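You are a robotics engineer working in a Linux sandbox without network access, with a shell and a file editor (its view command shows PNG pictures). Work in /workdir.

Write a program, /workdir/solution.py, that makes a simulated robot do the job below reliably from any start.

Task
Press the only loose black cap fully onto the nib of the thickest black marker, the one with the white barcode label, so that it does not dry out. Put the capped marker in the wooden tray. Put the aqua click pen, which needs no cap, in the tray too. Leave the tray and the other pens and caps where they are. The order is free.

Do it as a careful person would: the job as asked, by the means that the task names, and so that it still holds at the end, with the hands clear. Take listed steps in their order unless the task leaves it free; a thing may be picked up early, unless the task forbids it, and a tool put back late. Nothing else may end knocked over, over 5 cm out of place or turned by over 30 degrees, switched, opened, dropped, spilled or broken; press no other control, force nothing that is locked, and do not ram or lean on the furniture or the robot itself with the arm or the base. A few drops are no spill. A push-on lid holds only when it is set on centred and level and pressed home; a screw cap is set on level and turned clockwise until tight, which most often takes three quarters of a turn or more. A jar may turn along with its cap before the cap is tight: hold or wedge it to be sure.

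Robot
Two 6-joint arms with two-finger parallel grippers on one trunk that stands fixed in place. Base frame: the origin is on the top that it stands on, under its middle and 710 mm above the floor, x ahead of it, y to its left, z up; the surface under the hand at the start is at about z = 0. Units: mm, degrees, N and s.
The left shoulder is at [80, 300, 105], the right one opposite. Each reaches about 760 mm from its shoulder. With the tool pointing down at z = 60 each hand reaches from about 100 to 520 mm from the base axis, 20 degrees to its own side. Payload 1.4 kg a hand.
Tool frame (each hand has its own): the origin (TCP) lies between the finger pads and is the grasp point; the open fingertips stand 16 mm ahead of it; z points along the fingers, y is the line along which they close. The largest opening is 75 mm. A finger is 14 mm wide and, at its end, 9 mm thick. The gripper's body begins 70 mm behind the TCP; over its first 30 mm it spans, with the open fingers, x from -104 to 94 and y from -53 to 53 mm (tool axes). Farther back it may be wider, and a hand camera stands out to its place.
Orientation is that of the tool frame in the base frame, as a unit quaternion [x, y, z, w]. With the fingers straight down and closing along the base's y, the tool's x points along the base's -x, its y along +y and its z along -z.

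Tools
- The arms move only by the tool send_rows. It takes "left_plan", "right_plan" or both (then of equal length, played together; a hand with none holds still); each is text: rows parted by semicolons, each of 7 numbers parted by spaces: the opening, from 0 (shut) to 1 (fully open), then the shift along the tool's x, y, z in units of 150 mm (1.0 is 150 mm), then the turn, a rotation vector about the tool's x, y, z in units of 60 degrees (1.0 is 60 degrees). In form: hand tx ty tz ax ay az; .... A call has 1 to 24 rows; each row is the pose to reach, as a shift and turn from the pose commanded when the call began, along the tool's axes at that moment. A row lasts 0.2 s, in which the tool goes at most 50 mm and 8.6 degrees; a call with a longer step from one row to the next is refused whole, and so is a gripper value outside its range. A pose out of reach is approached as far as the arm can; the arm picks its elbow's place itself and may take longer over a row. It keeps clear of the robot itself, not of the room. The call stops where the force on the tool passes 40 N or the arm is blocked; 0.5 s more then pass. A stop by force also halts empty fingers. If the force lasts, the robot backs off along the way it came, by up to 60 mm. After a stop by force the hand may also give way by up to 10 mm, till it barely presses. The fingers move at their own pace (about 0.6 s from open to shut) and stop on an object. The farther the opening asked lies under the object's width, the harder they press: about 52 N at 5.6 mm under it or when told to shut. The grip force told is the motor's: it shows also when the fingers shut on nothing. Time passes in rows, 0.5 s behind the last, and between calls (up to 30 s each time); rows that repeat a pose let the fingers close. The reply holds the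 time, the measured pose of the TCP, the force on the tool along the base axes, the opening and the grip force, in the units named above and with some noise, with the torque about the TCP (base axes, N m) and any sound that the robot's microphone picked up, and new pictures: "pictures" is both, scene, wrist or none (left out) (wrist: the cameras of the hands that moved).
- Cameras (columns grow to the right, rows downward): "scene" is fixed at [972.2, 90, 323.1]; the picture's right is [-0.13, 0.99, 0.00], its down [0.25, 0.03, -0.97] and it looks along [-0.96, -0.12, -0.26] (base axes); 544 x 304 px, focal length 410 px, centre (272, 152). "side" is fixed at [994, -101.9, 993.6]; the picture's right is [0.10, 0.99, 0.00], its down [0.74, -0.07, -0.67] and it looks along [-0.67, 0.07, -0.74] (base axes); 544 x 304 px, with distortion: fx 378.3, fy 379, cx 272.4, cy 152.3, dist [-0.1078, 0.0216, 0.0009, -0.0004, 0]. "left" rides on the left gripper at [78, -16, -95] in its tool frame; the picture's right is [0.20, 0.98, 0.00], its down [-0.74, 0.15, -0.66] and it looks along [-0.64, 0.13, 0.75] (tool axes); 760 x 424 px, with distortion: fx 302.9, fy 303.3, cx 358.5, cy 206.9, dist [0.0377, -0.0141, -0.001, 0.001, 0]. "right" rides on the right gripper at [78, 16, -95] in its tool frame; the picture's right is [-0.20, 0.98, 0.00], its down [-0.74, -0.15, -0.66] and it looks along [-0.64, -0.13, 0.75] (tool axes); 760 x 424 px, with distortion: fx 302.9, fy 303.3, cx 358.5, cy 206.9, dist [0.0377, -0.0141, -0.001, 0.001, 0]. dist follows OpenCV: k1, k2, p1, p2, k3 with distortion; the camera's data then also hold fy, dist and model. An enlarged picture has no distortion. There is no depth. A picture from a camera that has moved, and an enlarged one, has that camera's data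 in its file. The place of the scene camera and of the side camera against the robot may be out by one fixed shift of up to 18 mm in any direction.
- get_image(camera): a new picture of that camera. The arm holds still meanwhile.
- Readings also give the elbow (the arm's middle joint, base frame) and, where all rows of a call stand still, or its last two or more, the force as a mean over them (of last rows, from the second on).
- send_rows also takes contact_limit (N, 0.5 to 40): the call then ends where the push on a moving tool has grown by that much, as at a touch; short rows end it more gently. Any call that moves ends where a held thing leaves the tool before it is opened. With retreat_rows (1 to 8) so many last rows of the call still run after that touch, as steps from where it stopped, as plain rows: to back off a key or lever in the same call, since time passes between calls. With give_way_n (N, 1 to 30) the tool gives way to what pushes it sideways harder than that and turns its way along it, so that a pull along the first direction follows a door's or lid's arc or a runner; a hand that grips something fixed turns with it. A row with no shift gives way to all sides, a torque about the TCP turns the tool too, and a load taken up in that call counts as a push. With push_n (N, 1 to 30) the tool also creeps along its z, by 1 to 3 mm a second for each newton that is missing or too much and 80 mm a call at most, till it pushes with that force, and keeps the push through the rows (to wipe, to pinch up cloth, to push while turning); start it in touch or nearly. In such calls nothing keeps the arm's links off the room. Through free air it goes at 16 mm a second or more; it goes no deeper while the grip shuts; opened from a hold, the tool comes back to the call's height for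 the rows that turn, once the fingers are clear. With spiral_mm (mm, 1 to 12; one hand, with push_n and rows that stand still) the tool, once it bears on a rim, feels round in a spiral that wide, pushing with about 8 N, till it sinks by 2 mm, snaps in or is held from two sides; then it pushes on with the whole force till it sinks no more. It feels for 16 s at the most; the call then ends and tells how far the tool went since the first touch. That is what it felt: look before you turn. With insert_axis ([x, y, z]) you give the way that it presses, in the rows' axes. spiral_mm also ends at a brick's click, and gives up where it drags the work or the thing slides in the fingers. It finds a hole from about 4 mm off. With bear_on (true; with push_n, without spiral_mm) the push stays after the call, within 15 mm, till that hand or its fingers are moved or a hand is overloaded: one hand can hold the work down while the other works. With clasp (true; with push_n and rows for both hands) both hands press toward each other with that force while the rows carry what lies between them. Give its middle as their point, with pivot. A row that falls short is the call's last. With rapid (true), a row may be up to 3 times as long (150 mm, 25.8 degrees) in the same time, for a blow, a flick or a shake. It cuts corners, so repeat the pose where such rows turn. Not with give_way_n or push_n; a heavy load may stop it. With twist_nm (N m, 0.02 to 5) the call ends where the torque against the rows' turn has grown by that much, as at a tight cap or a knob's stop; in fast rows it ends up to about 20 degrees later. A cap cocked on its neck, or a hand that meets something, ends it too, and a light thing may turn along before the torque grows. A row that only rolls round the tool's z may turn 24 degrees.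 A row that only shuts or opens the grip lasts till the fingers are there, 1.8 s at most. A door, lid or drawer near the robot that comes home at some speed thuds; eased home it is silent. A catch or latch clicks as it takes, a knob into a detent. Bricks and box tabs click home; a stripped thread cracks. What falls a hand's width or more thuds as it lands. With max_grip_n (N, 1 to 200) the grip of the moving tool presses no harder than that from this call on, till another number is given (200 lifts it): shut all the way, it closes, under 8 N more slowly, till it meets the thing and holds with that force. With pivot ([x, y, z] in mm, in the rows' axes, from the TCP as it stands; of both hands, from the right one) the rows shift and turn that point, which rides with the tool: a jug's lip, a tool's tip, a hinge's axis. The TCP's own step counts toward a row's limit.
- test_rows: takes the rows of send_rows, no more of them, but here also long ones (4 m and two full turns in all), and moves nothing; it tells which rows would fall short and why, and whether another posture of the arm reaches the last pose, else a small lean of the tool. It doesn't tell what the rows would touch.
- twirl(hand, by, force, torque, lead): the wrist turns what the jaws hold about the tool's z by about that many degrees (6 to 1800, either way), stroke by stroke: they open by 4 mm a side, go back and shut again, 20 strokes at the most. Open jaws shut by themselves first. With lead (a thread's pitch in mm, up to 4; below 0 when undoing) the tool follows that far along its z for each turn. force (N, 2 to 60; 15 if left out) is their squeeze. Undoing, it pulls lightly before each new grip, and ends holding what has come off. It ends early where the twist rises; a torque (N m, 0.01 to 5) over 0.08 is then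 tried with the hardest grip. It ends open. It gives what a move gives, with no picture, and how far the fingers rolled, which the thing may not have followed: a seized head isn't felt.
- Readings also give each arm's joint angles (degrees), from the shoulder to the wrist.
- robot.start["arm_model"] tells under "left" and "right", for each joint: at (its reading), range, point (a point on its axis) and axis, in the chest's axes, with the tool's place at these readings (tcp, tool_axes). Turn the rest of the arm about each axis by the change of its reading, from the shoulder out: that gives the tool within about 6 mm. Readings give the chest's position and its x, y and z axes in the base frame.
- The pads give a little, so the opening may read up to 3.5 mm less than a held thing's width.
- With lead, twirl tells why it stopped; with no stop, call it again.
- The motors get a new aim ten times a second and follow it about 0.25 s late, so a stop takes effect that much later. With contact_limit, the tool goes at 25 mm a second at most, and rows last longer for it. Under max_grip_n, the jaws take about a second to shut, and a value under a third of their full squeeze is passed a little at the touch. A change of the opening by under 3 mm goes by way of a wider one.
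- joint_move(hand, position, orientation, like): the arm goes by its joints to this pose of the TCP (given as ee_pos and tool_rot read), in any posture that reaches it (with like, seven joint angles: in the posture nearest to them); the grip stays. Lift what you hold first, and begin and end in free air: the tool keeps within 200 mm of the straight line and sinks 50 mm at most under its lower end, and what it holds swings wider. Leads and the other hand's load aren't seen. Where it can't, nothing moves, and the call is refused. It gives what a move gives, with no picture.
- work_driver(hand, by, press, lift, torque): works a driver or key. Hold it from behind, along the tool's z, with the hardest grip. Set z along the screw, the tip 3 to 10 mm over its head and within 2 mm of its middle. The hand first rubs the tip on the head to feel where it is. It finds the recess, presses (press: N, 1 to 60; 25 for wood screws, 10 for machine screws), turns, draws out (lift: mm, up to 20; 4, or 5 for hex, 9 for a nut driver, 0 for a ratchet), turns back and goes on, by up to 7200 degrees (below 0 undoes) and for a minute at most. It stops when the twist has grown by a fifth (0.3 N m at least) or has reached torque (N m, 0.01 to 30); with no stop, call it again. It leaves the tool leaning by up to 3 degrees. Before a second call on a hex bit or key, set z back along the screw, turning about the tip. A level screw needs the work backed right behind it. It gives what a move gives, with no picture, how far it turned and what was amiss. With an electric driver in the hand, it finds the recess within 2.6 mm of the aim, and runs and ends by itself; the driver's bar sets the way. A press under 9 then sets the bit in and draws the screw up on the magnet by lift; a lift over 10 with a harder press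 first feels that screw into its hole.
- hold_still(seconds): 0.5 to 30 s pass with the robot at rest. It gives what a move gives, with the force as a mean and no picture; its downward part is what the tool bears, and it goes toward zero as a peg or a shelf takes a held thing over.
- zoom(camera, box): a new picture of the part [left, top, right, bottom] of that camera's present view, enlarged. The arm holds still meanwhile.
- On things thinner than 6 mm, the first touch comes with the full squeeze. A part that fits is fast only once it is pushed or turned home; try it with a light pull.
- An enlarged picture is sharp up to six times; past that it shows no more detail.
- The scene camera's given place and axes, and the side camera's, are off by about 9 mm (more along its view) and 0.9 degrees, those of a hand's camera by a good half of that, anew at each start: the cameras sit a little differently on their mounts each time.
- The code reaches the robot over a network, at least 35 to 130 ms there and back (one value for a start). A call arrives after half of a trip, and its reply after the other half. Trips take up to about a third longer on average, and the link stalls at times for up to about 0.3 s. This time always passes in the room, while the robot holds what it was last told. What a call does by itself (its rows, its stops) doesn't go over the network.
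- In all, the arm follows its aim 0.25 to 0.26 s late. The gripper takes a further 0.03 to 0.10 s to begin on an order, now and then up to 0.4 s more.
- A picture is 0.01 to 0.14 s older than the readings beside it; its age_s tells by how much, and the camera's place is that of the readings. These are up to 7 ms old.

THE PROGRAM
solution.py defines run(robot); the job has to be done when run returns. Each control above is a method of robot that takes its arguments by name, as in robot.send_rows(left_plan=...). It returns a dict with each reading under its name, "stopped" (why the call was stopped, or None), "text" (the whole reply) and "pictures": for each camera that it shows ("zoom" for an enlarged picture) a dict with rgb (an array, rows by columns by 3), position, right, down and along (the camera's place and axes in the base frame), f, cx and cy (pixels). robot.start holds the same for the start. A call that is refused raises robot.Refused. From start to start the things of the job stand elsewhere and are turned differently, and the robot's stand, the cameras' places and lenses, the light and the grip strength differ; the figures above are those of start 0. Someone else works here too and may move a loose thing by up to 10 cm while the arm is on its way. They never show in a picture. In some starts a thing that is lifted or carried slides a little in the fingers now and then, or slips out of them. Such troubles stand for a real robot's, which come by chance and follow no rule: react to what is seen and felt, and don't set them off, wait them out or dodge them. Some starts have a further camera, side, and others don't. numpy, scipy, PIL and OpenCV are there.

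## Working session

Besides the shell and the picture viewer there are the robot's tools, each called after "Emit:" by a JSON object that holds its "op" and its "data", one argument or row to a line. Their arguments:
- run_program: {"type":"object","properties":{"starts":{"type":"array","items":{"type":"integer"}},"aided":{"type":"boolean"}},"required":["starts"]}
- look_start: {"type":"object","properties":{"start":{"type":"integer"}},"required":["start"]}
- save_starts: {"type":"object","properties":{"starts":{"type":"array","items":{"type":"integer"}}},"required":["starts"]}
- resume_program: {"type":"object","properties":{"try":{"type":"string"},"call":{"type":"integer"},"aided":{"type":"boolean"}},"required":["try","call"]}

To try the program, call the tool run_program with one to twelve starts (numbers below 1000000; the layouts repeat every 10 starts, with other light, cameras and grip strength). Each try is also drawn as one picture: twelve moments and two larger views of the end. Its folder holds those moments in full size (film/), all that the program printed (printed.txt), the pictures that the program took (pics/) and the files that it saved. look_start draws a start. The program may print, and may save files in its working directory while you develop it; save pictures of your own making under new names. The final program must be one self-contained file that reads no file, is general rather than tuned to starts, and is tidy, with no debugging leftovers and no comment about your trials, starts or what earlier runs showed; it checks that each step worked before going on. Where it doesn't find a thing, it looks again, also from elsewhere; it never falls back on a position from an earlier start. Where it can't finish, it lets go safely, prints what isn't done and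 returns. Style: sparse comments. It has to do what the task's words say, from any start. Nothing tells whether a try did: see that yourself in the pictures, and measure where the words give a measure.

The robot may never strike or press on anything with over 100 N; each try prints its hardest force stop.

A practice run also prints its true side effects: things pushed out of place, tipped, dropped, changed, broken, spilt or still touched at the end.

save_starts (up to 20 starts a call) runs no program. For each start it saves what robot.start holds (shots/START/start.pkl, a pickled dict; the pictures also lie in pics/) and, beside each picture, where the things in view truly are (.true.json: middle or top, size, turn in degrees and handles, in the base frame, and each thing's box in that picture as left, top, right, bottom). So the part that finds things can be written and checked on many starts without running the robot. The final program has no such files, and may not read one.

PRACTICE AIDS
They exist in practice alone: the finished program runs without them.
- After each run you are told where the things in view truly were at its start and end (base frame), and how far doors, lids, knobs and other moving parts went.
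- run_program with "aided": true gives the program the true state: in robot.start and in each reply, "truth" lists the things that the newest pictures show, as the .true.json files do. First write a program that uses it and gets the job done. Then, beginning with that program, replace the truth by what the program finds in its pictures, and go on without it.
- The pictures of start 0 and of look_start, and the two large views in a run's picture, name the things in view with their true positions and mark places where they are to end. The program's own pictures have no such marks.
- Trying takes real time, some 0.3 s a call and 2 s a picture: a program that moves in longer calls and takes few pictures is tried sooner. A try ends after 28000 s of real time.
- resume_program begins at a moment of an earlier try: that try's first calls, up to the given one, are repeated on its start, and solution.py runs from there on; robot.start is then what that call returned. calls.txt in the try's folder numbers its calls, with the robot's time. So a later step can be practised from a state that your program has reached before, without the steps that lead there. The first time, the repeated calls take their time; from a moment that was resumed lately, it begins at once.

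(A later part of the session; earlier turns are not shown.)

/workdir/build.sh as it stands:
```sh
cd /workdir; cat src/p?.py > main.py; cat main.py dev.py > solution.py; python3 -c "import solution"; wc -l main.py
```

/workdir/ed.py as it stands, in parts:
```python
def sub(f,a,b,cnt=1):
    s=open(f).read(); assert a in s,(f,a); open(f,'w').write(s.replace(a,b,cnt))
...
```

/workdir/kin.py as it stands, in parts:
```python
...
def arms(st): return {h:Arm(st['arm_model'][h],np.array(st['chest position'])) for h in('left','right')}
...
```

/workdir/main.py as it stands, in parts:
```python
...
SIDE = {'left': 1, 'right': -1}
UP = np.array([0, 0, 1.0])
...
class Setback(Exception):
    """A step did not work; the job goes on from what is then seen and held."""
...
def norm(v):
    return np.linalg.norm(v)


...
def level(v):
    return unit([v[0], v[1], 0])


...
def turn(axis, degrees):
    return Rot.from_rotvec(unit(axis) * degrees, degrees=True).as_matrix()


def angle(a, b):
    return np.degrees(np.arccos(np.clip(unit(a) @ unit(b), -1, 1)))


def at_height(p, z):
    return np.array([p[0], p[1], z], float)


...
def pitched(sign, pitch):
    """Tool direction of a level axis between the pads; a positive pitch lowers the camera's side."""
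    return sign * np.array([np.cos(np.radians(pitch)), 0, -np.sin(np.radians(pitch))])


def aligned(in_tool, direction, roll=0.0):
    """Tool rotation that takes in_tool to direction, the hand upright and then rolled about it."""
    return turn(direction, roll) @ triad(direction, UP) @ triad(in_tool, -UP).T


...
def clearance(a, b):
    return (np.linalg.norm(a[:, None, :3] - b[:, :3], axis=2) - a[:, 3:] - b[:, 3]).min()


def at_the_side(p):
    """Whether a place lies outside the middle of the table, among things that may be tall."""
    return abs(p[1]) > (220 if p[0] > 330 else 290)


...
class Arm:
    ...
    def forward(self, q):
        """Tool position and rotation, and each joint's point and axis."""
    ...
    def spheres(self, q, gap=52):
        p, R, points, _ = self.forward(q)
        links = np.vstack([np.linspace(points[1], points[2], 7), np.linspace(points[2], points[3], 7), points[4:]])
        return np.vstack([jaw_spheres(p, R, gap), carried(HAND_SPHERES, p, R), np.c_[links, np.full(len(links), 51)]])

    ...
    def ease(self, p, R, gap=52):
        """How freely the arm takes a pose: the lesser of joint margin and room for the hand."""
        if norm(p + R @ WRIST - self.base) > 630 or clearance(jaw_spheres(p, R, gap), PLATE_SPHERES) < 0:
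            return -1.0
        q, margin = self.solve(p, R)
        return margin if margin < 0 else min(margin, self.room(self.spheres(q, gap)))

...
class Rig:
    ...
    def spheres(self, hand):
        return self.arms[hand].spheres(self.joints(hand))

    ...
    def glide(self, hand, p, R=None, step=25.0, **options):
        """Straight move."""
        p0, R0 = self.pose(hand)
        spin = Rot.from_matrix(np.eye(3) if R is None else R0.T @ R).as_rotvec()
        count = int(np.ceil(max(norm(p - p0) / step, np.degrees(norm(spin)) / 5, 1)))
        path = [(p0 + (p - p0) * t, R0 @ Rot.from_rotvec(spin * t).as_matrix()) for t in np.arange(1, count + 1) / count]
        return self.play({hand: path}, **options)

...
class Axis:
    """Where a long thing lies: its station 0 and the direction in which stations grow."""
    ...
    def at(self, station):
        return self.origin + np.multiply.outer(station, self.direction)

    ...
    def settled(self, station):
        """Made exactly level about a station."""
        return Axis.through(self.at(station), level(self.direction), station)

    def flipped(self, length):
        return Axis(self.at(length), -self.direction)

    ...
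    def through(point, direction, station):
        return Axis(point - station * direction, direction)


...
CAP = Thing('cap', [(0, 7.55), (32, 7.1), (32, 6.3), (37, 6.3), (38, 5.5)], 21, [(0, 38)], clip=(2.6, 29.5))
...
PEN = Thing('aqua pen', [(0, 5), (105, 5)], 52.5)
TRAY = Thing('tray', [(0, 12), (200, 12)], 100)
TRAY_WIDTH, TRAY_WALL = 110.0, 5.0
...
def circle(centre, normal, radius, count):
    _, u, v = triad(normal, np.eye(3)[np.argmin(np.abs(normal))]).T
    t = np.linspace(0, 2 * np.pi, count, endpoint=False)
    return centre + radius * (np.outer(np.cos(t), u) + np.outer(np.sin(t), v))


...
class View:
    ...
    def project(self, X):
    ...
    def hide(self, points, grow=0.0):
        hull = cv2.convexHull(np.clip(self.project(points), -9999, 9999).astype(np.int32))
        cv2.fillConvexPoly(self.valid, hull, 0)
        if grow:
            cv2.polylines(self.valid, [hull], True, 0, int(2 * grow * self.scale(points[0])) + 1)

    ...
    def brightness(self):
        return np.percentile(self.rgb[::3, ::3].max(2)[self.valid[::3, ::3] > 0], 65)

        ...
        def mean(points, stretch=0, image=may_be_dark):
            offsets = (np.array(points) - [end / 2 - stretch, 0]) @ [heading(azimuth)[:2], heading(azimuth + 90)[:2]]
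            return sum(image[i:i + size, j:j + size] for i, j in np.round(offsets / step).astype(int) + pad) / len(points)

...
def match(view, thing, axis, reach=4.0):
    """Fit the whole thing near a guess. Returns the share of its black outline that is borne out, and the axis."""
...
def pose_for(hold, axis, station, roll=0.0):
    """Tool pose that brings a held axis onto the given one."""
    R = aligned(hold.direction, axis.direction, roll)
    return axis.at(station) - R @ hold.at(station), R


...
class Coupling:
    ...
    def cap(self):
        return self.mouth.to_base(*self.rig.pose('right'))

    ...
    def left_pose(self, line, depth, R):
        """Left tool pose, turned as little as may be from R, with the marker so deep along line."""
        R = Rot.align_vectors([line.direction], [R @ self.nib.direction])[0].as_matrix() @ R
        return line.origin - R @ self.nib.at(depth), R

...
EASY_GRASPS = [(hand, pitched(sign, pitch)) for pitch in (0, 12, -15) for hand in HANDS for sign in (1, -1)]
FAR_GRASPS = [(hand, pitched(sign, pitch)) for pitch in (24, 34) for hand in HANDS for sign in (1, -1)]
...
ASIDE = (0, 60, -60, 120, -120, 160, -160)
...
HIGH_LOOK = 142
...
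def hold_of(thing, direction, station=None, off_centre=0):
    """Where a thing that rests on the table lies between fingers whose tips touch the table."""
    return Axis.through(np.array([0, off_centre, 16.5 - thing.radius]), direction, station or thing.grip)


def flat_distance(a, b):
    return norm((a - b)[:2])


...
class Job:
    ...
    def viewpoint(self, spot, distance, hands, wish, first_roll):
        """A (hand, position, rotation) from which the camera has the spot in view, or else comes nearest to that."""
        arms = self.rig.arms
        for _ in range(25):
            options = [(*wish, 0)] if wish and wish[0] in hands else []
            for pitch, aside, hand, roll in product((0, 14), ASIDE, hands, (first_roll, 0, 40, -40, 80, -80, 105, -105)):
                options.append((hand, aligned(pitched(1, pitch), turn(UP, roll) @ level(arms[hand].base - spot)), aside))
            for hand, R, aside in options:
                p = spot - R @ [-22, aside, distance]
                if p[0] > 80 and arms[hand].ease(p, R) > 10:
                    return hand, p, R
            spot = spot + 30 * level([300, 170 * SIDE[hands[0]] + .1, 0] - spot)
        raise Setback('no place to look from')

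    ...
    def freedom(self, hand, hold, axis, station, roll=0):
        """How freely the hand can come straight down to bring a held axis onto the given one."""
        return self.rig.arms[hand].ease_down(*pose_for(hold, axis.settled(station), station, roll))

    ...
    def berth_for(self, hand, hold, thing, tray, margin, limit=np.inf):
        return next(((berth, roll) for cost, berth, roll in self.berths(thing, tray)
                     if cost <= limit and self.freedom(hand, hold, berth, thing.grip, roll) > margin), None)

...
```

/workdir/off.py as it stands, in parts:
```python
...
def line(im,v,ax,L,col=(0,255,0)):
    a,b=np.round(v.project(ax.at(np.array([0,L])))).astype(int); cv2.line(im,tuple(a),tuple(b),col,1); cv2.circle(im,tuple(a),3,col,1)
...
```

```bash
cd /workdir && sed -n 281,540p src/p4.py; cat dev.py; cat sm.sh
```

```text
        for k, spot in ranked[:3000:3]:
            axis = Axis.through(at_height(spot, thing.radius), heading(azimuths[k]), thing.grip)
            if self.freedom(hand, hold, axis, thing.grip) > 16 and (not grasps or any(
                    self.freedom(taker, hold_of(thing, direction), axis, thing.grip) > 26 for taker, direction in grasps[:2])):
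                p, R = pose_for(hold, axis, thing.grip)
                rig.travel(hand, at_height(p, CARRY_HEIGHT), R)
                self.lower(hand, p)
                return self.let_go(hand)
        raise Setback(f'no bare place for the {thing.name}')

    def fetch(self, thing, wanted):
        """Get the thing into one of the wanted grasps, if need be by way of a better place. Returns the hand."""
        for _ in range(9):
            axis = self.find(thing, wanted)
            misses = sum(flat_distance(place, axis.at(thing.grip)) < 30 for place in self.missed_at)
            ways = list(islice(self.ways_to_take(thing, axis, wanted), misses + 1))
            if not ways:
                raise Setback(f'the {thing.name} lies out of reach')
            hand, hold, roll = ways[misses % len(ways)]
            if self.rig.held[hand]:
                self.lay_aside(hand)
            self.missed_at.append(axis.at(thing.grip))
            if self.pick(thing, hand, hold, roll):
                self.missed_at.clear()
                if roll == 0 and any(hand == taker and np.allclose(hold.origin, hold_of(thing, way).origin) for taker, way in wanted):
                    return hand
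                self.lay_aside(hand, wanted)
        raise Setback(f'the {thing.name} could not be picked up')

    # ------------------------------------------------------------ capping

    def capping_line(self):
        """A level line from the cap's mouth along the marker, over bare table as the right camera sees it.

        The hands lean to either side of it; also returns the left one's lean.
        """
        rig = self.rig
        line = Axis(np.array([0, 0, CARRY_HEIGHT]), heading((170, 160, 150)[self.capping_tries % 3]))
        cap_hold, marker_hold = rig.held['right'][1], rig.held['left'][1]
        p, R = pose_for(cap_hold, line.flipped(0), 0, CAP_LEAN)
        for lean in range(CAP_LEAN, 70, 4):
            left = carried(HAND_SPHERES[1:], *pose_for(marker_hold, line, 0, lean))
            if clearance(left, carried(HAND_SPHERES[1:], p, R)) > 38:
                break
        camera = p + R @ self.eyes.lens['right'].position
        watched = line.at(np.linspace(-15, 45, 5))
        backdrop = camera + (watched - camera) * camera[2] / (camera[2] - line.origin[2])
        for _, spot in self.eyes.roomiest([np.vstack([backdrop, line.at(np.linspace(-35, 90, 6))])], MIDDLE):
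            there = line.moved(spot)
            stops = [(there, -15, 22), (there, SHOULDER, 22), (beside(there), 0, 10)]
            if rig.arms['right'].ease(p + spot, R) > 22 and all(
                    rig.arms['left'].ease(*pose_for(marker_hold, way, depth, lean)) > margin for way, depth, margin in stops):
                return there, lean
        raise Setback('no place to put the cap on')

    def put_cap_on(self):
        rig = self.rig
        self.capping_tries += 1
        for _ in range(2):
            for hand, thing, grasps in (('left', MARKER, NIB_GRASPS), ('right', CAP, CAP_GRASPS)):
                if not rig.held[hand]:
                    self.fetch(thing, grasps)
        if not (rig.held['left'] and rig.held['right']):
            raise Setback('marker and cap could not both be picked up')
        line, lean = self.capping_line()
        coupling = Coupling(rig, self.eyes)
        p, R = pose_for(rig.held['left'][1], line, 6, lean)
        aside = pose_for(rig.held['left'][1], beside(line), 0, lean)[0]
        rig.travel('left', aside, R)
        rig.travel('right', *pose_for(rig.held['right'][1], line.flipped(0), 0, CAP_LEAN), room=15)
        if not coupling.see_cap(self.eyes.look('right', coupling.cap(), (0, 25), 20, show_held=True), 12):
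            self.lay_aside('right', CAP_GRASPS)
            raise Setback('the cap is not held well')
        rig.glide('right', *pose_for(rig.held['right'][1], line.flipped(0), 0, CAP_LEAN))
        try:
            rig.glide('left', p + 40 * np.cross(line.direction, rig.pose('right')[1][:, 1]), R, step=9)
            coupling.line_up()
            coupling.seat()
            coupling.press(must_snap=self.failed_couplings < 3)
        except Setback:
            coupling.draw_back(20)
            rig.glide('left', aside, R, step=9)
            self.failed_couplings += 1
            if self.failed_couplings % 2 == 0:
                self.empty_hands()
            raise
        self.capped = True
        hold = rig.held['left'][1]
        rig.held = {'left': (CAPPED, Axis.through(hold.at(SHOULDER), hold.direction, CAP.length)), 'right': None}
        rig.grip('right', 42)
        p, R = rig.pose('right')
        rig.glide('right', p - 55 * R[:, 2], step=10)
        self.park('right')

    # ------------------------------------------------------------ the tray

    def berths(self, thing, tray):
        """(cost, axis, roll) for laying the thing along the tray; a free lane and an upright hand come first."""
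        along = level(tray.direction)
        across = np.cross(UP, along)
        middle = tray.at(TRAY.grip) + (4 + thing.radius - TRAY.radius) * UP
        taken = [offset @ across for other, offset in self.stowed.items() if other is not thing]
        options = []
        for lane, shift, sign, roll in product((18, -18, 0), (0, 16, -16), (1, -1), ROLLS):
            crowding = sum(max(30 - abs(lane - other), 0) for other in taken)
            cost = 1.5 * crowding + 8 * (lane == 0) + .3 * abs(shift) + .5 * abs(roll)
            options.append((cost, Axis.through(middle + lane * across + shift * along, sign * along, thing.length / 2), roll))
        return sorted(options, key=lambda option: option[0])

    def berth_for(self, hand, hold, thing, tray, margin, limit=np.inf):
        return next(((berth, roll) for cost, berth, roll in self.berths(thing, tray)
                     if cost <= limit and self.freedom(hand, hold, berth, thing.grip, roll) > margin), None)

    def stow(self, thing):
        rig = self.rig
        tray = self.find(TRAY)
        least = self.berths(thing, tray)[0][0]
        for choice, margin, cost in ((EASY_GRASPS, 14, 0), (EASY_GRASPS, 10, 16), (FAR_GRASPS, 10, 16), (EASY_GRASPS + FAR_GRASPS, 5, 99)):
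            grasps = [(hand, direction) for hand, direction in choice
                      if self.berth_for(hand, hold_of(thing, direction), thing, tray, margin, least + cost)]
            if grasps:
                break
        else:
            raise Setback('the tray is out of reach')
        hand = next((hand for hand in HANDS if rig.held[hand]), None)
        if hand and not self.berth_for(hand, rig.held[hand][1], thing, tray, margin, least + cost):
            self.lay_aside(hand, grasps)
            hand = None
        if not hand and lies_in(tray, thing, self.find(thing, grasps)):
            return
        self.lay_in_tray(hand or self.fetch(thing, grasps), tray, margin)

    def lay_in_tray(self, hand, tray, margin):
        """Come down in stages, each time with a fresh look at the tray."""
        rig = self.rig
        (thing, hold), low, berth = rig.held[hand], False, None
        for _ in range(7):
            if berth is None:
                berth, roll = self.berth_for(hand, hold, thing, tray, margin) or self.berth_for(hand, hold, thing, tray, 2) or (None, 0)
                if berth is None:
                    raise Setback('the tray has moved out of reach')
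            p, R = pose_for(hold, berth, thing.grip, roll)
            if low:
                rig.glide(hand, at_height(p, rig.pose(hand)[0][2]), R, step=15)
                rig.glide(hand, p + 32 * UP, step=15)
            else:
                # Shifted towards the camera's side, so that one end of the tray shows.
                above = [at_height(p, CARRY_HEIGHT + 6) + shift * level(R[:, 0]) for shift in (60, 40, 0)]
                rig.travel(hand, next((p for p in above if rig.arms[hand].ease(p, R) > 10), above[-1]), R)
            found = sightings(self.eyes.look(hand), TRAY, tray.at(TRAY.grip), 120)
            if not found or found[0][0] < .6:
                rig.rise(hand, CARRY_HEIGHT)
                raise Setback('the tray is not where it was')
            before, tray = tray, found[0][1].along(tray.direction, TRAY.length)
            self.seen[TRAY] = tray
            still = flat_distance(tray.at(TRAY.grip), before.at(TRAY.grip)) < 14 and angle(tray.direction, before.direction) < 8
            berth = berth.to_tool(*tray_frame(before)).to_base(*tray_frame(tray))
            if low and still:
                p = pose_for(hold, berth, thing.grip, roll)[0]
                rig.glide(hand, p + 32 * UP)
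                if flat_distance(rig.pose(hand)[0], p) < 10 and self.lower(hand, p) < 13:
                    return self.let_go(hand)
                still = False
            low = still
            if not still:
                berth = None
        raise Setback(f'the {thing.name} could not be laid in the tray')

    def check_tray(self, things):
        """Note which of the things are seen lying wholly inside the tray."""
        self.stowed = {}
        tray = self.find(TRAY)
        middle, across = tray.at(TRAY.grip), np.cross(UP, level(tray.direction))
        hand = min(HANDS, key=lambda hand: norm(self.rig.arms[hand].base - middle))
        across *= np.copysign(1, across @ (self.rig.arms[hand].base - middle))
        for roll in (0, 60, -60):
            wish = hand, aligned(pitched(1, 0), turn(UP, roll) @ across)
            view = self.eyes.look(self.overlook(middle, 125, [hand], wish, roll))
            for (_, tray), thing in product(sightings(view, TRAY, middle, 60), things - set(self.stowed)):
                for quality, axis in sightings(view, thing, middle, 75)[:1]:
                    if thing.black and quality < SURE[thing]:
                        quality, axis = best_match(self.eyes.look(hand, axis, (0, thing.length), 20), thing, axis, 8)
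                    if quality > SURE[thing] - .08 and lies_in(tray, thing, axis):
                        self.stowed[thing] = axis.at(thing.length / 2) - tray.at(TRAY.grip)
                        self.seen[thing] = axis.settled(thing.grip)
            if things <= set(self.stowed):
                break

    # ------------------------------------------------------------ the whole

    def work(self):
        if not self.surveyed:
            self.survey()
        if not self.capped and self.capping_tries < 9:
            self.put_cap_on()
        if not self.capped:
            self.empty_hands()
        wanted = [CAPPED, PEN] if self.capped else [PEN]
        for thing in sorted(wanted, key=lambda thing: not any(held and held[0] is thing for held in self.rig.held.values())):
            if thing not in self.stowed:
                self.stow(thing)
                self.check_tray({thing, *self.stowed})
        if len(self.stowed) < len(wanted):
            raise Setback('not all is seen in the tray')

    def empty_hands(self):
        for hand in HANDS:
            if self.rig.held[hand]:
                self.lay_aside(hand)

    def recover(self, setback):
        rig = self.rig
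        for hand in HANDS:
            if not rig.held[hand] and rig.gap(hand) < 15:
                rig.grip(hand, 40)
            rig.rise(hand, CARRY_HEIGHT)
        if isinstance(setback, NotFound):
            self.empty_hands()
            if setback.thing is CAPPED:
                self.find(MARKER)
                self.capped = False
            elif setback.thing in (CAP, MARKER) and any('snap' in sound for sound in rig.sounds):
                self.find(CAPPED)
                self.capped = True

    def finish(self):
        """Put down what is still held and take the hands away."""
        for _ in range(4):
            try:
                self.empty_hands()
                for hand in HANDS:
                    self.park(hand)
                return
            except Exception as setback:
                print('Setback:', setback)


def run(robot):
    job, setback = Job(robot), None
    for _ in range(16):
        try:
            if setback:
                job.recover(setback)
            job.work()
            break
        except Exception as error:
            setback = error
            print('Setback:', error)
    job.finish()
    undone = ['the marker is not capped'] * (not job.capped)
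    undone += [f'the {thing.name} is not in the tray' for thing in (CAPPED, PEN) if thing not in job.stowed]
    print('Not done: ' + '; '.join(undone) if undone else 'Done: the capped marker and the aqua pen lie in the tray.')
import pickle,os,time,traceback,functools
np.set_printoptions(precision=1,suppress=True,linewidth=180)
LOG=[]; STACK=[]; RIG=[]; LINES=[]; NCALL=[0]
_print=print
def say(*a):
    t=RIG[0].state['t'] if RIG else 0
    LINES.append('%5.0f c%-3d p%-3d '%(t,NCALL[0],len(LOG))+' '*len(STACK)+' '.join(map(str,a)))
def print(*a):
    say('!!',*a); _print(*a)
    if isinstance(a[-1],Exception) and not isinstance(a[-1],Setback): say(''.join(traceback.format_exception(a[-1]))[-900:]); _print('UNEXPECTED',repr(a[-1]))
def fmt(x):
    if isinstance(x,Thing): return x.name
    if isinstance(x,Axis): return 'Ax(%s az%.0f el%.0f)'%(x.origin.round().astype(int),np.degrees(np.arctan2(x.direction[1],x.direction[0])),np.degrees(np.arcsin(x.direction[2])))
    if isinstance(x,float): return '%.2f'%x
    if isinstance(x,np.ndarray): return str(x.round(2))
    if isinstance(x,(list,tuple,set)): return '['+' '.join(map(fmt,x))+']' if len(x)<4 else '..'
    if isinstance(x,View): return ''
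    return str(x)
def trace(owner,name,enter=False,post=None):
    f=getattr(owner,name) if owner else globals()[name]
    @functools.wraps(f)
    def g(*a,**k):
        args=' '.join(fmt(x) for x in (a[1:] if owner else a))
        if enter: say('>',name,args)
        STACK.append(name)
        try: r=f(*a,**k)
        finally: STACK.pop()
        if post: 
            m=post(a,r)
            if m: say(name,m)
        elif not enter or r is not None: say(name,'' if enter else args,'->',fmt(r))
        return r
    if owner: setattr(owner,name,g)
    else: globals()[name]=g
_picture=Rig.picture
def picture(self,hand,box=None):
    p=_picture(self,hand,box); NCALL[0]+=1
    st={k:v for k,v in self.state.items() if k not in('pictures','arm_model','text')}
    LOG.append(dict(hand=hand,box=box,state=st,cam={k:v for k,v in p.items() if k!='rgb'},jpg=cv2.imencode('.png',np.asarray(p['rgb']))[1],tag='/'.join(STACK),held={h:v and (v[0].name,v[1].origin,v[1].direction) for h,v in self.held.items()}))
    return p
Rig.picture=picture
_note=Rig.note
def note(self,reply):
    NCALL[0]+=1
    if not RIG: RIG.append(self)
    if NCALL[0]>(int(open('/workdir/LIMIT').read()) if os.path.exists('/workdir/LIMIT') else 700): raise KeyboardInterrupt('call budget of the trial')
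    ex=[l[:150] for l in reply['text'].split('\n') if l and not any(l.startswith(k) for k in('t:','stops so far','left_','right_','chest','left joints','right joints')) and 'by as much as was asked' not in l]
    if ex: say('TEXT',ex)
    _note(self,reply)
Rig.note=note
if 'Job' in globals():
    for n in('survey','find','pick','lay_aside','put_cap_on','stow','recover','finish'): trace(Job,n,True)
    trace(Job,'examine',post=lambda a,r:a[1].name+' '+fmt(r)); trace(Job,'look_down',post=lambda a,r:fmt(r)); trace(Job,'capping_line')
    trace(Job,'check_tray',True,post=lambda a,r:fmt(list(a[0].stowed.items())))
    trace(None,'sightings',post=lambda a,r:a[1].name+' '+fmt(r[:1]))
    trace(None,'match',post=lambda a,r:'' if 'sightings' in STACK else fmt(r))
    trace(Rig,'touch_down',post=lambda a,r:'%.1f z=%.1f F=%s'%(r,a[0].pose(a[1])[0][2],a[0].state[a[1]+'_wrist_force']))
    trace(Rig,'glide',post=lambda a,r:'touch_down' in STACK and '%s z=%.1f F=%s'%(r,a[0].pose(a[1])[0][2],a[0].state[a[1]+'_wrist_force']))
    trace(Rig,'grip',post=lambda a,r:'%s %.0f gap %.1f f %.0f'%(a[1],a[2],a[0].gap(a[1]),a[0].state[a[1]+'_grip_force']))
    trace(Coupling,'see_cap',post=lambda a,r:'%s %s'%(r,fmt(a[0].rig.held['right'][1])))
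    def cp(c):
        R=c.rig.pose('right')[1]; m=c.marker(); cap=c.cap(); d=c.depth(); o=m.at(max(d,8))-cap.origin; o-=cap.direction*(o@cap.direction)
        return 'depth %.1f off %s ang %.1f'%(d,R.T@o,angle(m.direction,-cap.direction))
    trace(Coupling,'see_nib',post=lambda a,r:'%s %s'%(r,cp(a[0])))
    def dr(a,r):
        c=a[0]; S=c.rig.state
        if os.path.exists('/workdir/PICS'): c.eyes.look('right',c.cap(),(-45,14),14,show_held=True)
        return 'to %.0f F%.1f: %s Fm %.1f %.1f gaps %.1f %.1f'%(*a[1][-1][:2],cp(c),np.dot(S['left_wrist_force'],c.line.direction),np.dot(S['right_wrist_force'],c.line.direction),S['left_finger_gap'],S['right_finger_gap'])
    trace(Coupling,'drive',post=dr)
_run=run
def run(robot):
    if 'arm_model' not in robot.start: robot.start['arm_model']=pickle.load(open('/workdir/shots/2/start.pkl','rb'))['arm_model']
    try: _run(robot)
    except KeyboardInterrupt: _print('CUT OFF: call budget of the trial')
    finally:
        pickle.dump((LOG,robot.start['arm_model']),open('log.pkl','wb')); open('trace.txt','w').write('\n'.join(LINES)+'\n')
#!/bin/sh
for d in runs/$1*; do echo "${d##*t}: $(grep -E 'look_down None|pick  -> False|!! [^D]|meet the|examine.*None|heard: (thud|pop)|> pick' $d/trace.txt | sed -E 's/^ *([0-9]+) c[0-9]+ +p[0-9]+ +//; s/examine //; s/> pick ([a-z]+) ?[a-z]* (l|r)(eft|ight).*/\1:\2/; s/TEXT.*meet the (.{6}).*/MEET/; s/pick  -> False/MISS/; s/look_down None/gone/; s/Setback: //; s/ +/ /g' | tr '\n' ';' | cut -c1-${W:-400})"; done
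```

```bash
cd /workdir && cat ed.py && awk 'length>120{print FNR": "length": "$0}' main.py
```

```text
def sub(f,a,b,cnt=1):
    s=open(f).read(); assert a in s,(f,a); open(f,'w').write(s.replace(a,b,cnt))
def between(f,a,b,new):
    s=open(f).read(); i=s.index(a); j=s.index(b,i) if b else len(s); open(f,'w').write(s[:i]+new+s[j:])
p1,p2,p3,p4=['src/p%d.py'%i for i in (1,2,3,4)]
185: 131:             steps = [(norm(b[0] - a[0]), np.degrees(Rot.from_matrix(a[1].T @ b[1]).magnitude())) for a, b in zip(poses, poses[1:])]
236: 138:         self.last_seen[thing] = Axis.through(at_height(axis.at(thing.grip), thing.radius), axis.direction, thing.grip).settled(thing.grip)
263: 121:         path = [(p0 + (p - p0) * t, R0 @ Rot.from_rotvec(spin * t).as_matrix()) for t in np.arange(1, count + 1) / count]
309: 128:         gaps = [min(clearance(arm.spheres(q), swept) - room, SIDE[hand] * (arm.forward(q)[0] - goal)[1] - 50, 0) for q in stops]
326: 122:             touched = self.glide(hand, at_height(before, min(expected - 14, before[2] - 10)), step=3, contact_limit=limit)
398: 121: FINGER = np.array([(6.5, 0, 15.5), (6.5, 2, 15.5), (0, 0, 15.5), (0, 2, 15.5), (-5.5, 0, 11), (-23, 0, -12), (5, 8, -14),
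487: 131:         return ((r > 1.33 * b) & (g > 1.12 * b) & (r > 1.05 * g) & (r < 1.6 * g) & (r > .2 * self.brightness())).astype(np.float32)
504: 121:     return [cv2.Sobel(log, cv2.CV_32F, *order) * np.float32(np.hypot(sigma, .8) * 2.5 / 8) for order in ((1, 0), (0, 1))]
596: 124:     contrast, broad = (peak * np.log((grey[:, side + k:grey.shape[1] - side + k] + 15) / (grey[:, side - k:-side - k] + 15))
681: 122:             return sum(image[i:i + size, j:j + size] for i, j in np.round(offsets / step).astype(int) + pad) / len(points)
731: 127:     quality, axis = max((match(view, thing, guess, reach) for guess in (axis, axis.flipped(thing.length))), key=lambda m: m[0])
758: 130:             found.append((min(.45 + np.ptp(along) / 170, 1), Axis.through(middle + direction * ends.mean(), direction, PEN.grip)))
784: 131:     box = np.array([(x, y, z) for x in (-1, 1) for y in (-1, 1) for z in (-1, 1)]) * [TRAY.length / 2, TRAY_WIDTH / 2, TRAY.radius]
883: 122:         uv = lens.project((axis.at(np.array(span))[:, None] + margin * np.vstack([np.eye(3), -np.eye(3)])).reshape(-1, 3))
988: 125:             view.hide(np.vstack([circle(end, cap.direction, CAP.radius, 12) for end in self.cap().at(np.array([0, 30]))]), 1)
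1017: 121:             poses = {'left': self.left_pose(Axis(self.line.origin + across @ sway, tilted), depth, self.rest['left'][1]),
1128: 121:             for pitch, aside, hand, roll in product((0, 14), ASIDE, hands, (first_roll, 0, 40, -40, 80, -80, 105, -105)):
1129: 121:                 options.append((hand, aligned(pitched(1, pitch), turn(UP, roll) @ level(arms[hand].base - spot)), aside))
1140: 121:         hands = sorted((hand for hand in hands if not rig.held[hand]), key=lambda hand: norm(rig.arms[hand].base - spot))
1143: 126:         hand, p, R = self.viewpoint(at_height(spot, 8), HIGH_LOOK if at_the_side(spot) else distance, hands, wish, first_roll)
1253: 139:                 awkward = .2 * (abs(roll) + norm(lead)) + .2 * abs(off_centre) + ((station - thing.grip) / 20) ** 2 + 8 * abs(direction[2])
1347: 127:                     self.freedom(taker, hold_of(thing, direction), axis, thing.grip) > 26 for taker, direction in grasps[:2])):
1368: 134:                 if roll == 0 and any(hand == taker and np.allclose(hold.origin, hold_of(thing, way).origin) for taker, way in wanted):
1395: 126:                     rig.arms['left'].ease(*pose_for(marker_hold, way, depth, lean)) > margin for way, depth, margin in stops):
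1450: 126:             options.append((cost, Axis.through(middle + lane * across + shift * along, sign * along, thing.length / 2), roll))
1461: 139:         for choice, margin, cost in ((EASY_GRASPS, 14, 0), (EASY_GRASPS, 10, 16), (FAR_GRASPS, 10, 16), (EASY_GRASPS + FAR_GRASPS, 5, 99)):
1482: 136:                 berth, roll = self.berth_for(hand, hold, thing, tray, margin) or self.berth_for(hand, hold, thing, tray, 2) or (None, 0)
1499: 128:             still = flat_distance(tray.at(TRAY.grip), before.at(TRAY.grip)) < 14 and angle(tray.direction, before.direction) < 8
1542: 125:         for thing in sorted(wanted, key=lambda thing: not any(held and held[0] is thing for held in self.rig.held.values())):
```

```bash
cd /workdir && cp -r src src_before_tidy && cp main.py main_before_tidy.py && cat > tidy1.py <<'EOF'
from ed import *
sub(p1,"""            steps = [(norm(b[0] - a[0]), np.degrees(Rot.from_matrix(a[1].T @ b[1]).magnitude())) for a, b in zip(poses, poses[1:])]
""","""            steps = [(norm(b[0] - a[0]), np.degrees(Rot.from_matrix(a[1].T @ b[1]).magnitude()))
                     for a, b in zip(poses, poses[1:])]
""")
sub(p1,"""        self.last_seen[thing] = Axis.through(at_height(axis.at(thing.grip), thing.radius), axis.direction, thing.grip).settled(thing.grip)
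""","""        below = at_height(axis.at(thing.grip), thing.radius)
        self.last_seen[thing] = Axis.through(below, level(axis.direction), thing.grip)
""")
sub(p1,"""        path = [(p0 + (p - p0) * t, R0 @ Rot.from_rotvec(spin * t).as_matrix()) for t in np.arange(1, count + 1) / count]
""","""        shares = np.arange(1, count + 1) / count
        path = [(p0 + (p - p0) * t, R0 @ Rot.from_rotvec(spin * t).as_matrix()) for t in shares]
""")
sub(p1,"""        gaps = [min(clearance(arm.spheres(q), swept) - room, SIDE[hand] * (arm.forward(q)[0] - goal)[1] - 50, 0) for q in stops]
""","""        gaps = [min(clearance(arm.spheres(q), swept) - room, SIDE[hand] * (arm.forward(q)[0] - goal)[1] - 50, 0)
                for q in stops]
""")
sub(p1,"""            touched = self.glide(hand, at_height(before, min(expected - 14, before[2] - 10)), step=3, contact_limit=limit)
""","""            aim = at_height(before, min(expected - 14, before[2] - 10))
            touched = self.glide(hand, aim, step=3, contact_limit=limit)
""")
sub(p2,"""FINGER = np.array([(6.5, 0, 15.5), (6.5, 2, 15.5), (0, 0, 15.5), (0, 2, 15.5), (-5.5, 0, 11), (-23, 0, -12), (5, 8, -14),
                   (-75, 0, -66),""","""FINGER = np.array([(6.5, 0, 15.5), (6.5, 2, 15.5), (0, 0, 15.5), (0, 2, 15.5), (-5.5, 0, 11), (-23, 0, -12),
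                   (5, 8, -14), (-75, 0, -66),""")
sub(p2,"""        return ((r > 1.33 * b) & (g > 1.12 * b) & (r > 1.05 * g) & (r < 1.6 * g) & (r > .2 * self.brightness())).astype(np.float32)
""","""        brown = (r > 1.33 * b) & (g > 1.12 * b) & (r > 1.05 * g) & (r < 1.6 * g)
        return (brown & (r > .2 * self.brightness())).astype(np.float32)
""")
sub(p2,"""    return [cv2.Sobel(log, cv2.CV_32F, *order) * np.float32(np.hypot(sigma, .8) * 2.5 / 8) for order in ((1, 0), (0, 1))]
""","""    gain = np.float32(np.hypot(sigma, .8) * 2.5 / 8)
    return [cv2.Sobel(log, cv2.CV_32F, *order) * gain for order in ((1, 0), (0, 1))]
""")
sub(p2,"""    contrast, broad = (peak * np.log((grey[:, side + k:grey.shape[1] - side + k] + 15) / (grey[:, side - k:-side - k] + 15))
                       for k in (4, side))
""","""    contrast, broad = (peak * np.log((grey[:, side + k:side + k + len(t)] + 15) / (grey[:, side - k:-side - k] + 15))
                       for k in (4, side))
""")
sub(p2,"""            return sum(image[i:i + size, j:j + size] for i, j in np.round(offsets / step).astype(int) + pad) / len(points)
""","""            corners = np.round(offsets / step).astype(int) + pad
            return sum(image[i:i + size, j:j + size] for i, j in corners) / len(points)
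""")
sub(p2,"""    quality, axis = max((match(view, thing, guess, reach) for guess in (axis, axis.flipped(thing.length))), key=lambda m: m[0])
""","""    matches = [match(view, thing, guess, reach) for guess in (axis, axis.flipped(thing.length))]
    quality, axis = max(matches, key=lambda found: found[0])
""")
sub(p2,"""            found.append((min(.45 + np.ptp(along) / 170, 1), Axis.through(middle + direction * ends.mean(), direction, PEN.grip)))
""","""            axis = Axis.through(middle + direction * ends.mean(), direction, PEN.grip)
            found.append((min(.45 + np.ptp(along) / 170, 1), axis))
""")
sub(p2,"""    box = np.array([(x, y, z) for x in (-1, 1) for y in (-1, 1) for z in (-1, 1)]) * [TRAY.length / 2, TRAY_WIDTH / 2, TRAY.radius]
""","""    box = np.array(list(product((-1, 1), repeat=3))) * [TRAY.length / 2, TRAY_WIDTH / 2, TRAY.radius]
""")
sub(p3,"""        uv = lens.project((axis.at(np.array(span))[:, None] + margin * np.vstack([np.eye(3), -np.eye(3)])).reshape(-1, 3))
""","""        around = axis.at(np.array(span))[:, None] + margin * np.vstack([np.eye(3), -np.eye(3)])
        uv = lens.project(around.reshape(-1, 3))
""")
sub(p3,"""            view.hide(np.vstack([circle(end, cap.direction, CAP.radius, 12) for end in self.cap().at(np.array([0, 30]))]), 1)
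""","""            rims = [circle(self.cap().at(station), cap.direction, CAP.radius, 12) for station in (0, 30)]
            view.hide(np.vstack(rims), 1)
""")
sub(p3,"""            poses = {'left': self.left_pose(Axis(self.line.origin + across @ sway, tilted), depth, self.rest['left'][1]),
                     'right': self.rest['right'][:2]}
""","""            line = Axis(self.line.origin + across @ sway, tilted)
            poses = {'left': self.left_pose(line, depth, self.rest['left'][1]), 'right': self.rest['right'][:2]}
""")
sub(p4,"""        arms = self.rig.arms
        for _ in range(25):
            options = [(*wish, 0)] if wish and wish[0] in hands else []
            for pitch, aside, hand, roll in product((0, 14), ASIDE, hands, (first_roll, 0, 40, -40, 80, -80, 105, -105)):
                options.append((hand, aligned(pitched(1, pitch), turn(UP, roll) @ level(arms[hand].base - spot)), aside))
""","""        arms, rolls = self.rig.arms, (first_roll, 0, 40, -40, 80, -80, 105, -105)
        for _ in range(25):
            options = [(*wish, 0)] if wish and wish[0] in hands else []
            for pitch, aside, hand, roll in product((0, 14), ASIDE, hands, rolls):
                facing = turn(UP, roll) @ level(arms[hand].base - spot)
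                options.append((hand, aligned(pitched(1, pitch), facing), aside))
""")
sub(p4,"""        hands = sorted((hand for hand in hands if not rig.held[hand]), key=lambda hand: norm(rig.arms[hand].base - spot))
        if not hands:
            raise Setback('no hand is free to look')
        hand, p, R = self.viewpoint(at_height(spot, 8), HIGH_LOOK if at_the_side(spot) else distance, hands, wish, first_roll)
""","""        free = [hand for hand in hands if not rig.held[hand]]
        if not free:
            raise Setback('no hand is free to look')
        free.sort(key=lambda hand: norm(rig.arms[hand].base - spot))
        distance = HIGH_LOOK if at_the_side(spot) else distance
        hand, p, R = self.viewpoint(at_height(spot, 8), distance, free, wish, first_roll)
""")
sub(p4,"""                awkward = .2 * (abs(roll) + norm(lead)) + .2 * abs(off_centre) + ((station - thing.grip) / 20) ** 2 + 8 * abs(direction[2])
""","""                awkward = .2 * (abs(roll) + norm(lead) + abs(off_centre)) + 8 * abs(direction[2])
                awkward += ((station - thing.grip) / 20) ** 2
""")
sub(p4,"""            if self.freedom(hand, hold, axis, thing.grip) > 16 and (not grasps or any(
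                    self.freedom(taker, hold_of(thing, direction), axis, thing.grip) > 26 for taker, direction in grasps[:2])):
""","""            retaken = (self.freedom(taker, hold_of(thing, way), axis, thing.grip) > 26 for taker, way in grasps[:2])
            if self.freedom(hand, hold, axis, thing.grip) > 16 and (not grasps or any(retaken)):
""")
sub(p4,"""                if roll == 0 and any(hand == taker and np.allclose(hold.origin, hold_of(thing, way).origin) for taker, way in wanted):
""","""                wanted_holds = [hold_of(thing, way) for taker, way in wanted if taker == hand]
                if roll == 0 and any(np.allclose(hold.origin, other.origin) for other in wanted_holds):
""")
sub(p4,"""            if rig.arms['right'].ease(p + spot, R) > 22 and all(
                    rig.arms['left'].ease(*pose_for(marker_hold, way, depth, lean)) > margin for way, depth, margin in stops):
""","""            if rig.arms['right'].ease(p + spot, R) > 22 and all(
                    rig.arms['left'].ease(*pose_for(marker_hold, way, depth, lean)) > margin
                    for way, depth, margin in stops):
""")
sub(p4,"""            options.append((cost, Axis.through(middle + lane * across + shift * along, sign * along, thing.length / 2), roll))
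""","""            berth = Axis.through(middle + lane * across + shift * along, sign * along, thing.length / 2)
            options.append((cost, berth, roll))
""")
sub(p4,"""        for choice, margin, cost in ((EASY_GRASPS, 14, 0), (EASY_GRASPS, 10, 16), (FAR_GRASPS, 10, 16), (EASY_GRASPS + FAR_GRASPS, 5, 99)):
""","""        for choice, margin, cost in ((EASY_GRASPS, 14, 0), (EASY_GRASPS, 10, 16), (FAR_GRASPS, 10, 16),
                                     (EASY_GRASPS + FAR_GRASPS, 5, 99)):
""")
sub(p4,"""                berth, roll = self.berth_for(hand, hold, thing, tray, margin) or self.berth_for(hand, hold, thing, tray, 2) or (None, 0)
                if berth is None:
                    raise Setback('the tray has moved out of reach')
""","""                way = self.berth_for(hand, hold, thing, tray, margin) or self.berth_for(hand, hold, thing, tray, 2)
                if not way:
                    raise Setback('the tray has moved out of reach')
                berth, roll = way
""")
sub(p4,"""            still = flat_distance(tray.at(TRAY.grip), before.at(TRAY.grip)) < 14 and angle(tray.direction, before.direction) < 8
""","""            moved = flat_distance(tray.at(TRAY.grip), before.at(TRAY.grip))
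            still = moved < 14 and angle(tray.direction, before.direction) < 8
""")
sub(p4,"""        for thing in sorted(wanted, key=lambda thing: not any(held and held[0] is thing for held in self.rig.held.values())):
""","""        in_hand = [held[0] for held in self.rig.held.values() if held]
        for thing in sorted(wanted, key=lambda thing: thing not in in_hand):
""")
EOF
python3 tidy1.py && sh build.sh && awk 'length>120{print FNR": "length": "$0}' main.py; python3 -m pyflakes main.py 2>&1 | head; cat t58.py | head -40
```

```text
1618 main.py
python3.13: No module named pyflakes
# random moves with an ideal robot: clearance of fingers and load from the tall things
from off import *
L,model=load('028_start44')
class Fake:
    def __init__(s): s.start={**L[0]['state'],'arm_model':model}; s.st=dict(s.start); s.rig=None; s.worst=(999,)
    def send_rows(s,**k):
        for hand in HANDS:
            if hand+'_plan' in k:
                p0,R0=s.rig.pose(hand); q=s.rig.joints(hand); arm=s.rig.arms[hand]
                for row in k[hand+'_plan'].split(';'):
                    v=np.array(row.split(),float); p=p0+R0@v[1:4]*150; R=R0@Rot.from_rotvec(v[4:]*60,degrees=True).as_matrix()
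                    q=arm.solve(p,R,q)[0]
                    pts=np.vstack([finger_corners(p,R,75,1),finger_corners(p,R,75,-1)])
                    for c,r,h in TALL:
                        d=np.maximum(np.linalg.norm(pts[:,:2]-c,axis=1)-r,pts[:,2]-h).min()
                        if d<s.worst[0]: s.worst=(round(d),hand,p.round(),c)
                j=np.array(s.st[hand+'_joint angles'],float); j[arm.live]=q
                s.st.update({hand+'_ee_pos':p,hand+'_tool_rot':Rot.from_matrix(R).as_quat(),hand+'_joint angles':j})
        return {**s.st,'text':'','stopped':None}
TALL=[(np.array(c),55,102) for c in ((477,376),(427,376),(477,326),(477,426))]+[(np.array(c),50,75) for c in ((452,-423),(402,-423),(452,-373))]
f=Fake(); job=Job(f); f.rig=rig=job.rig; rng=np.random.default_rng(int(sys.argv[1]))
job.park('left'); job.park('right'); bad=0
for i in range(500):
    f.worst=(999,); before=[rig.pose(h)[0].round() for h in HANDS]
    try:
        if rng.random()<.4:
            spot=np.array([rng.uniform(80,560),rng.uniform(-400,400),8]); what=('look',spot.round()); job.overlook(spot,rng.choice([118,142]),first_roll=rng.choice([0,-40]))
        else:
            hand=HANDS[rng.integers(2)]; spot=np.array([rng.uniform(120,520),rng.uniform(-300,220),56]); R=aligned(pitched(1,rng.choice([0,12,-15,24,34])),heading(rng.uniform(0,360)))
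            if rig.arms[hand].ease_down(at_height(spot,22),R)<7: continue
            what=(hand,spot.round()); rig.travel(hand,spot,R); rig.rise(hand,72)
    except Setback as e: print(e,what); continue
    if f.worst[0]<15: print(f.worst,what,before); bad+=1
print('bad',bad)
```

```bash
cd /workdir && echo 900 > LIMIT && ls PICS 2>/dev/null; timeout 500 python3 t58.py 3 | tail -5
```

```text
(10, 'left', array([478., 238., 130.]), array([477, 326])) ('look', array([552., 302.,   8.])) [array([253.,   6.,  72.]), array([ 282., -221.,  117.])]
(14, 'right', array([ 454., -281.,   72.]), array([ 452, -373])) ('right', array([ 454., -281.,   56.])) [array([291., 195., 142.]), array([160.,  -2.,  72.])]
(-5, 'left', array([428., 251., 110.]), array([477, 326])) ('look', array([437., 383.,   8.])) [array([410.,  64.,  72.]), array([155., -93., 140.])]
bad 3
```

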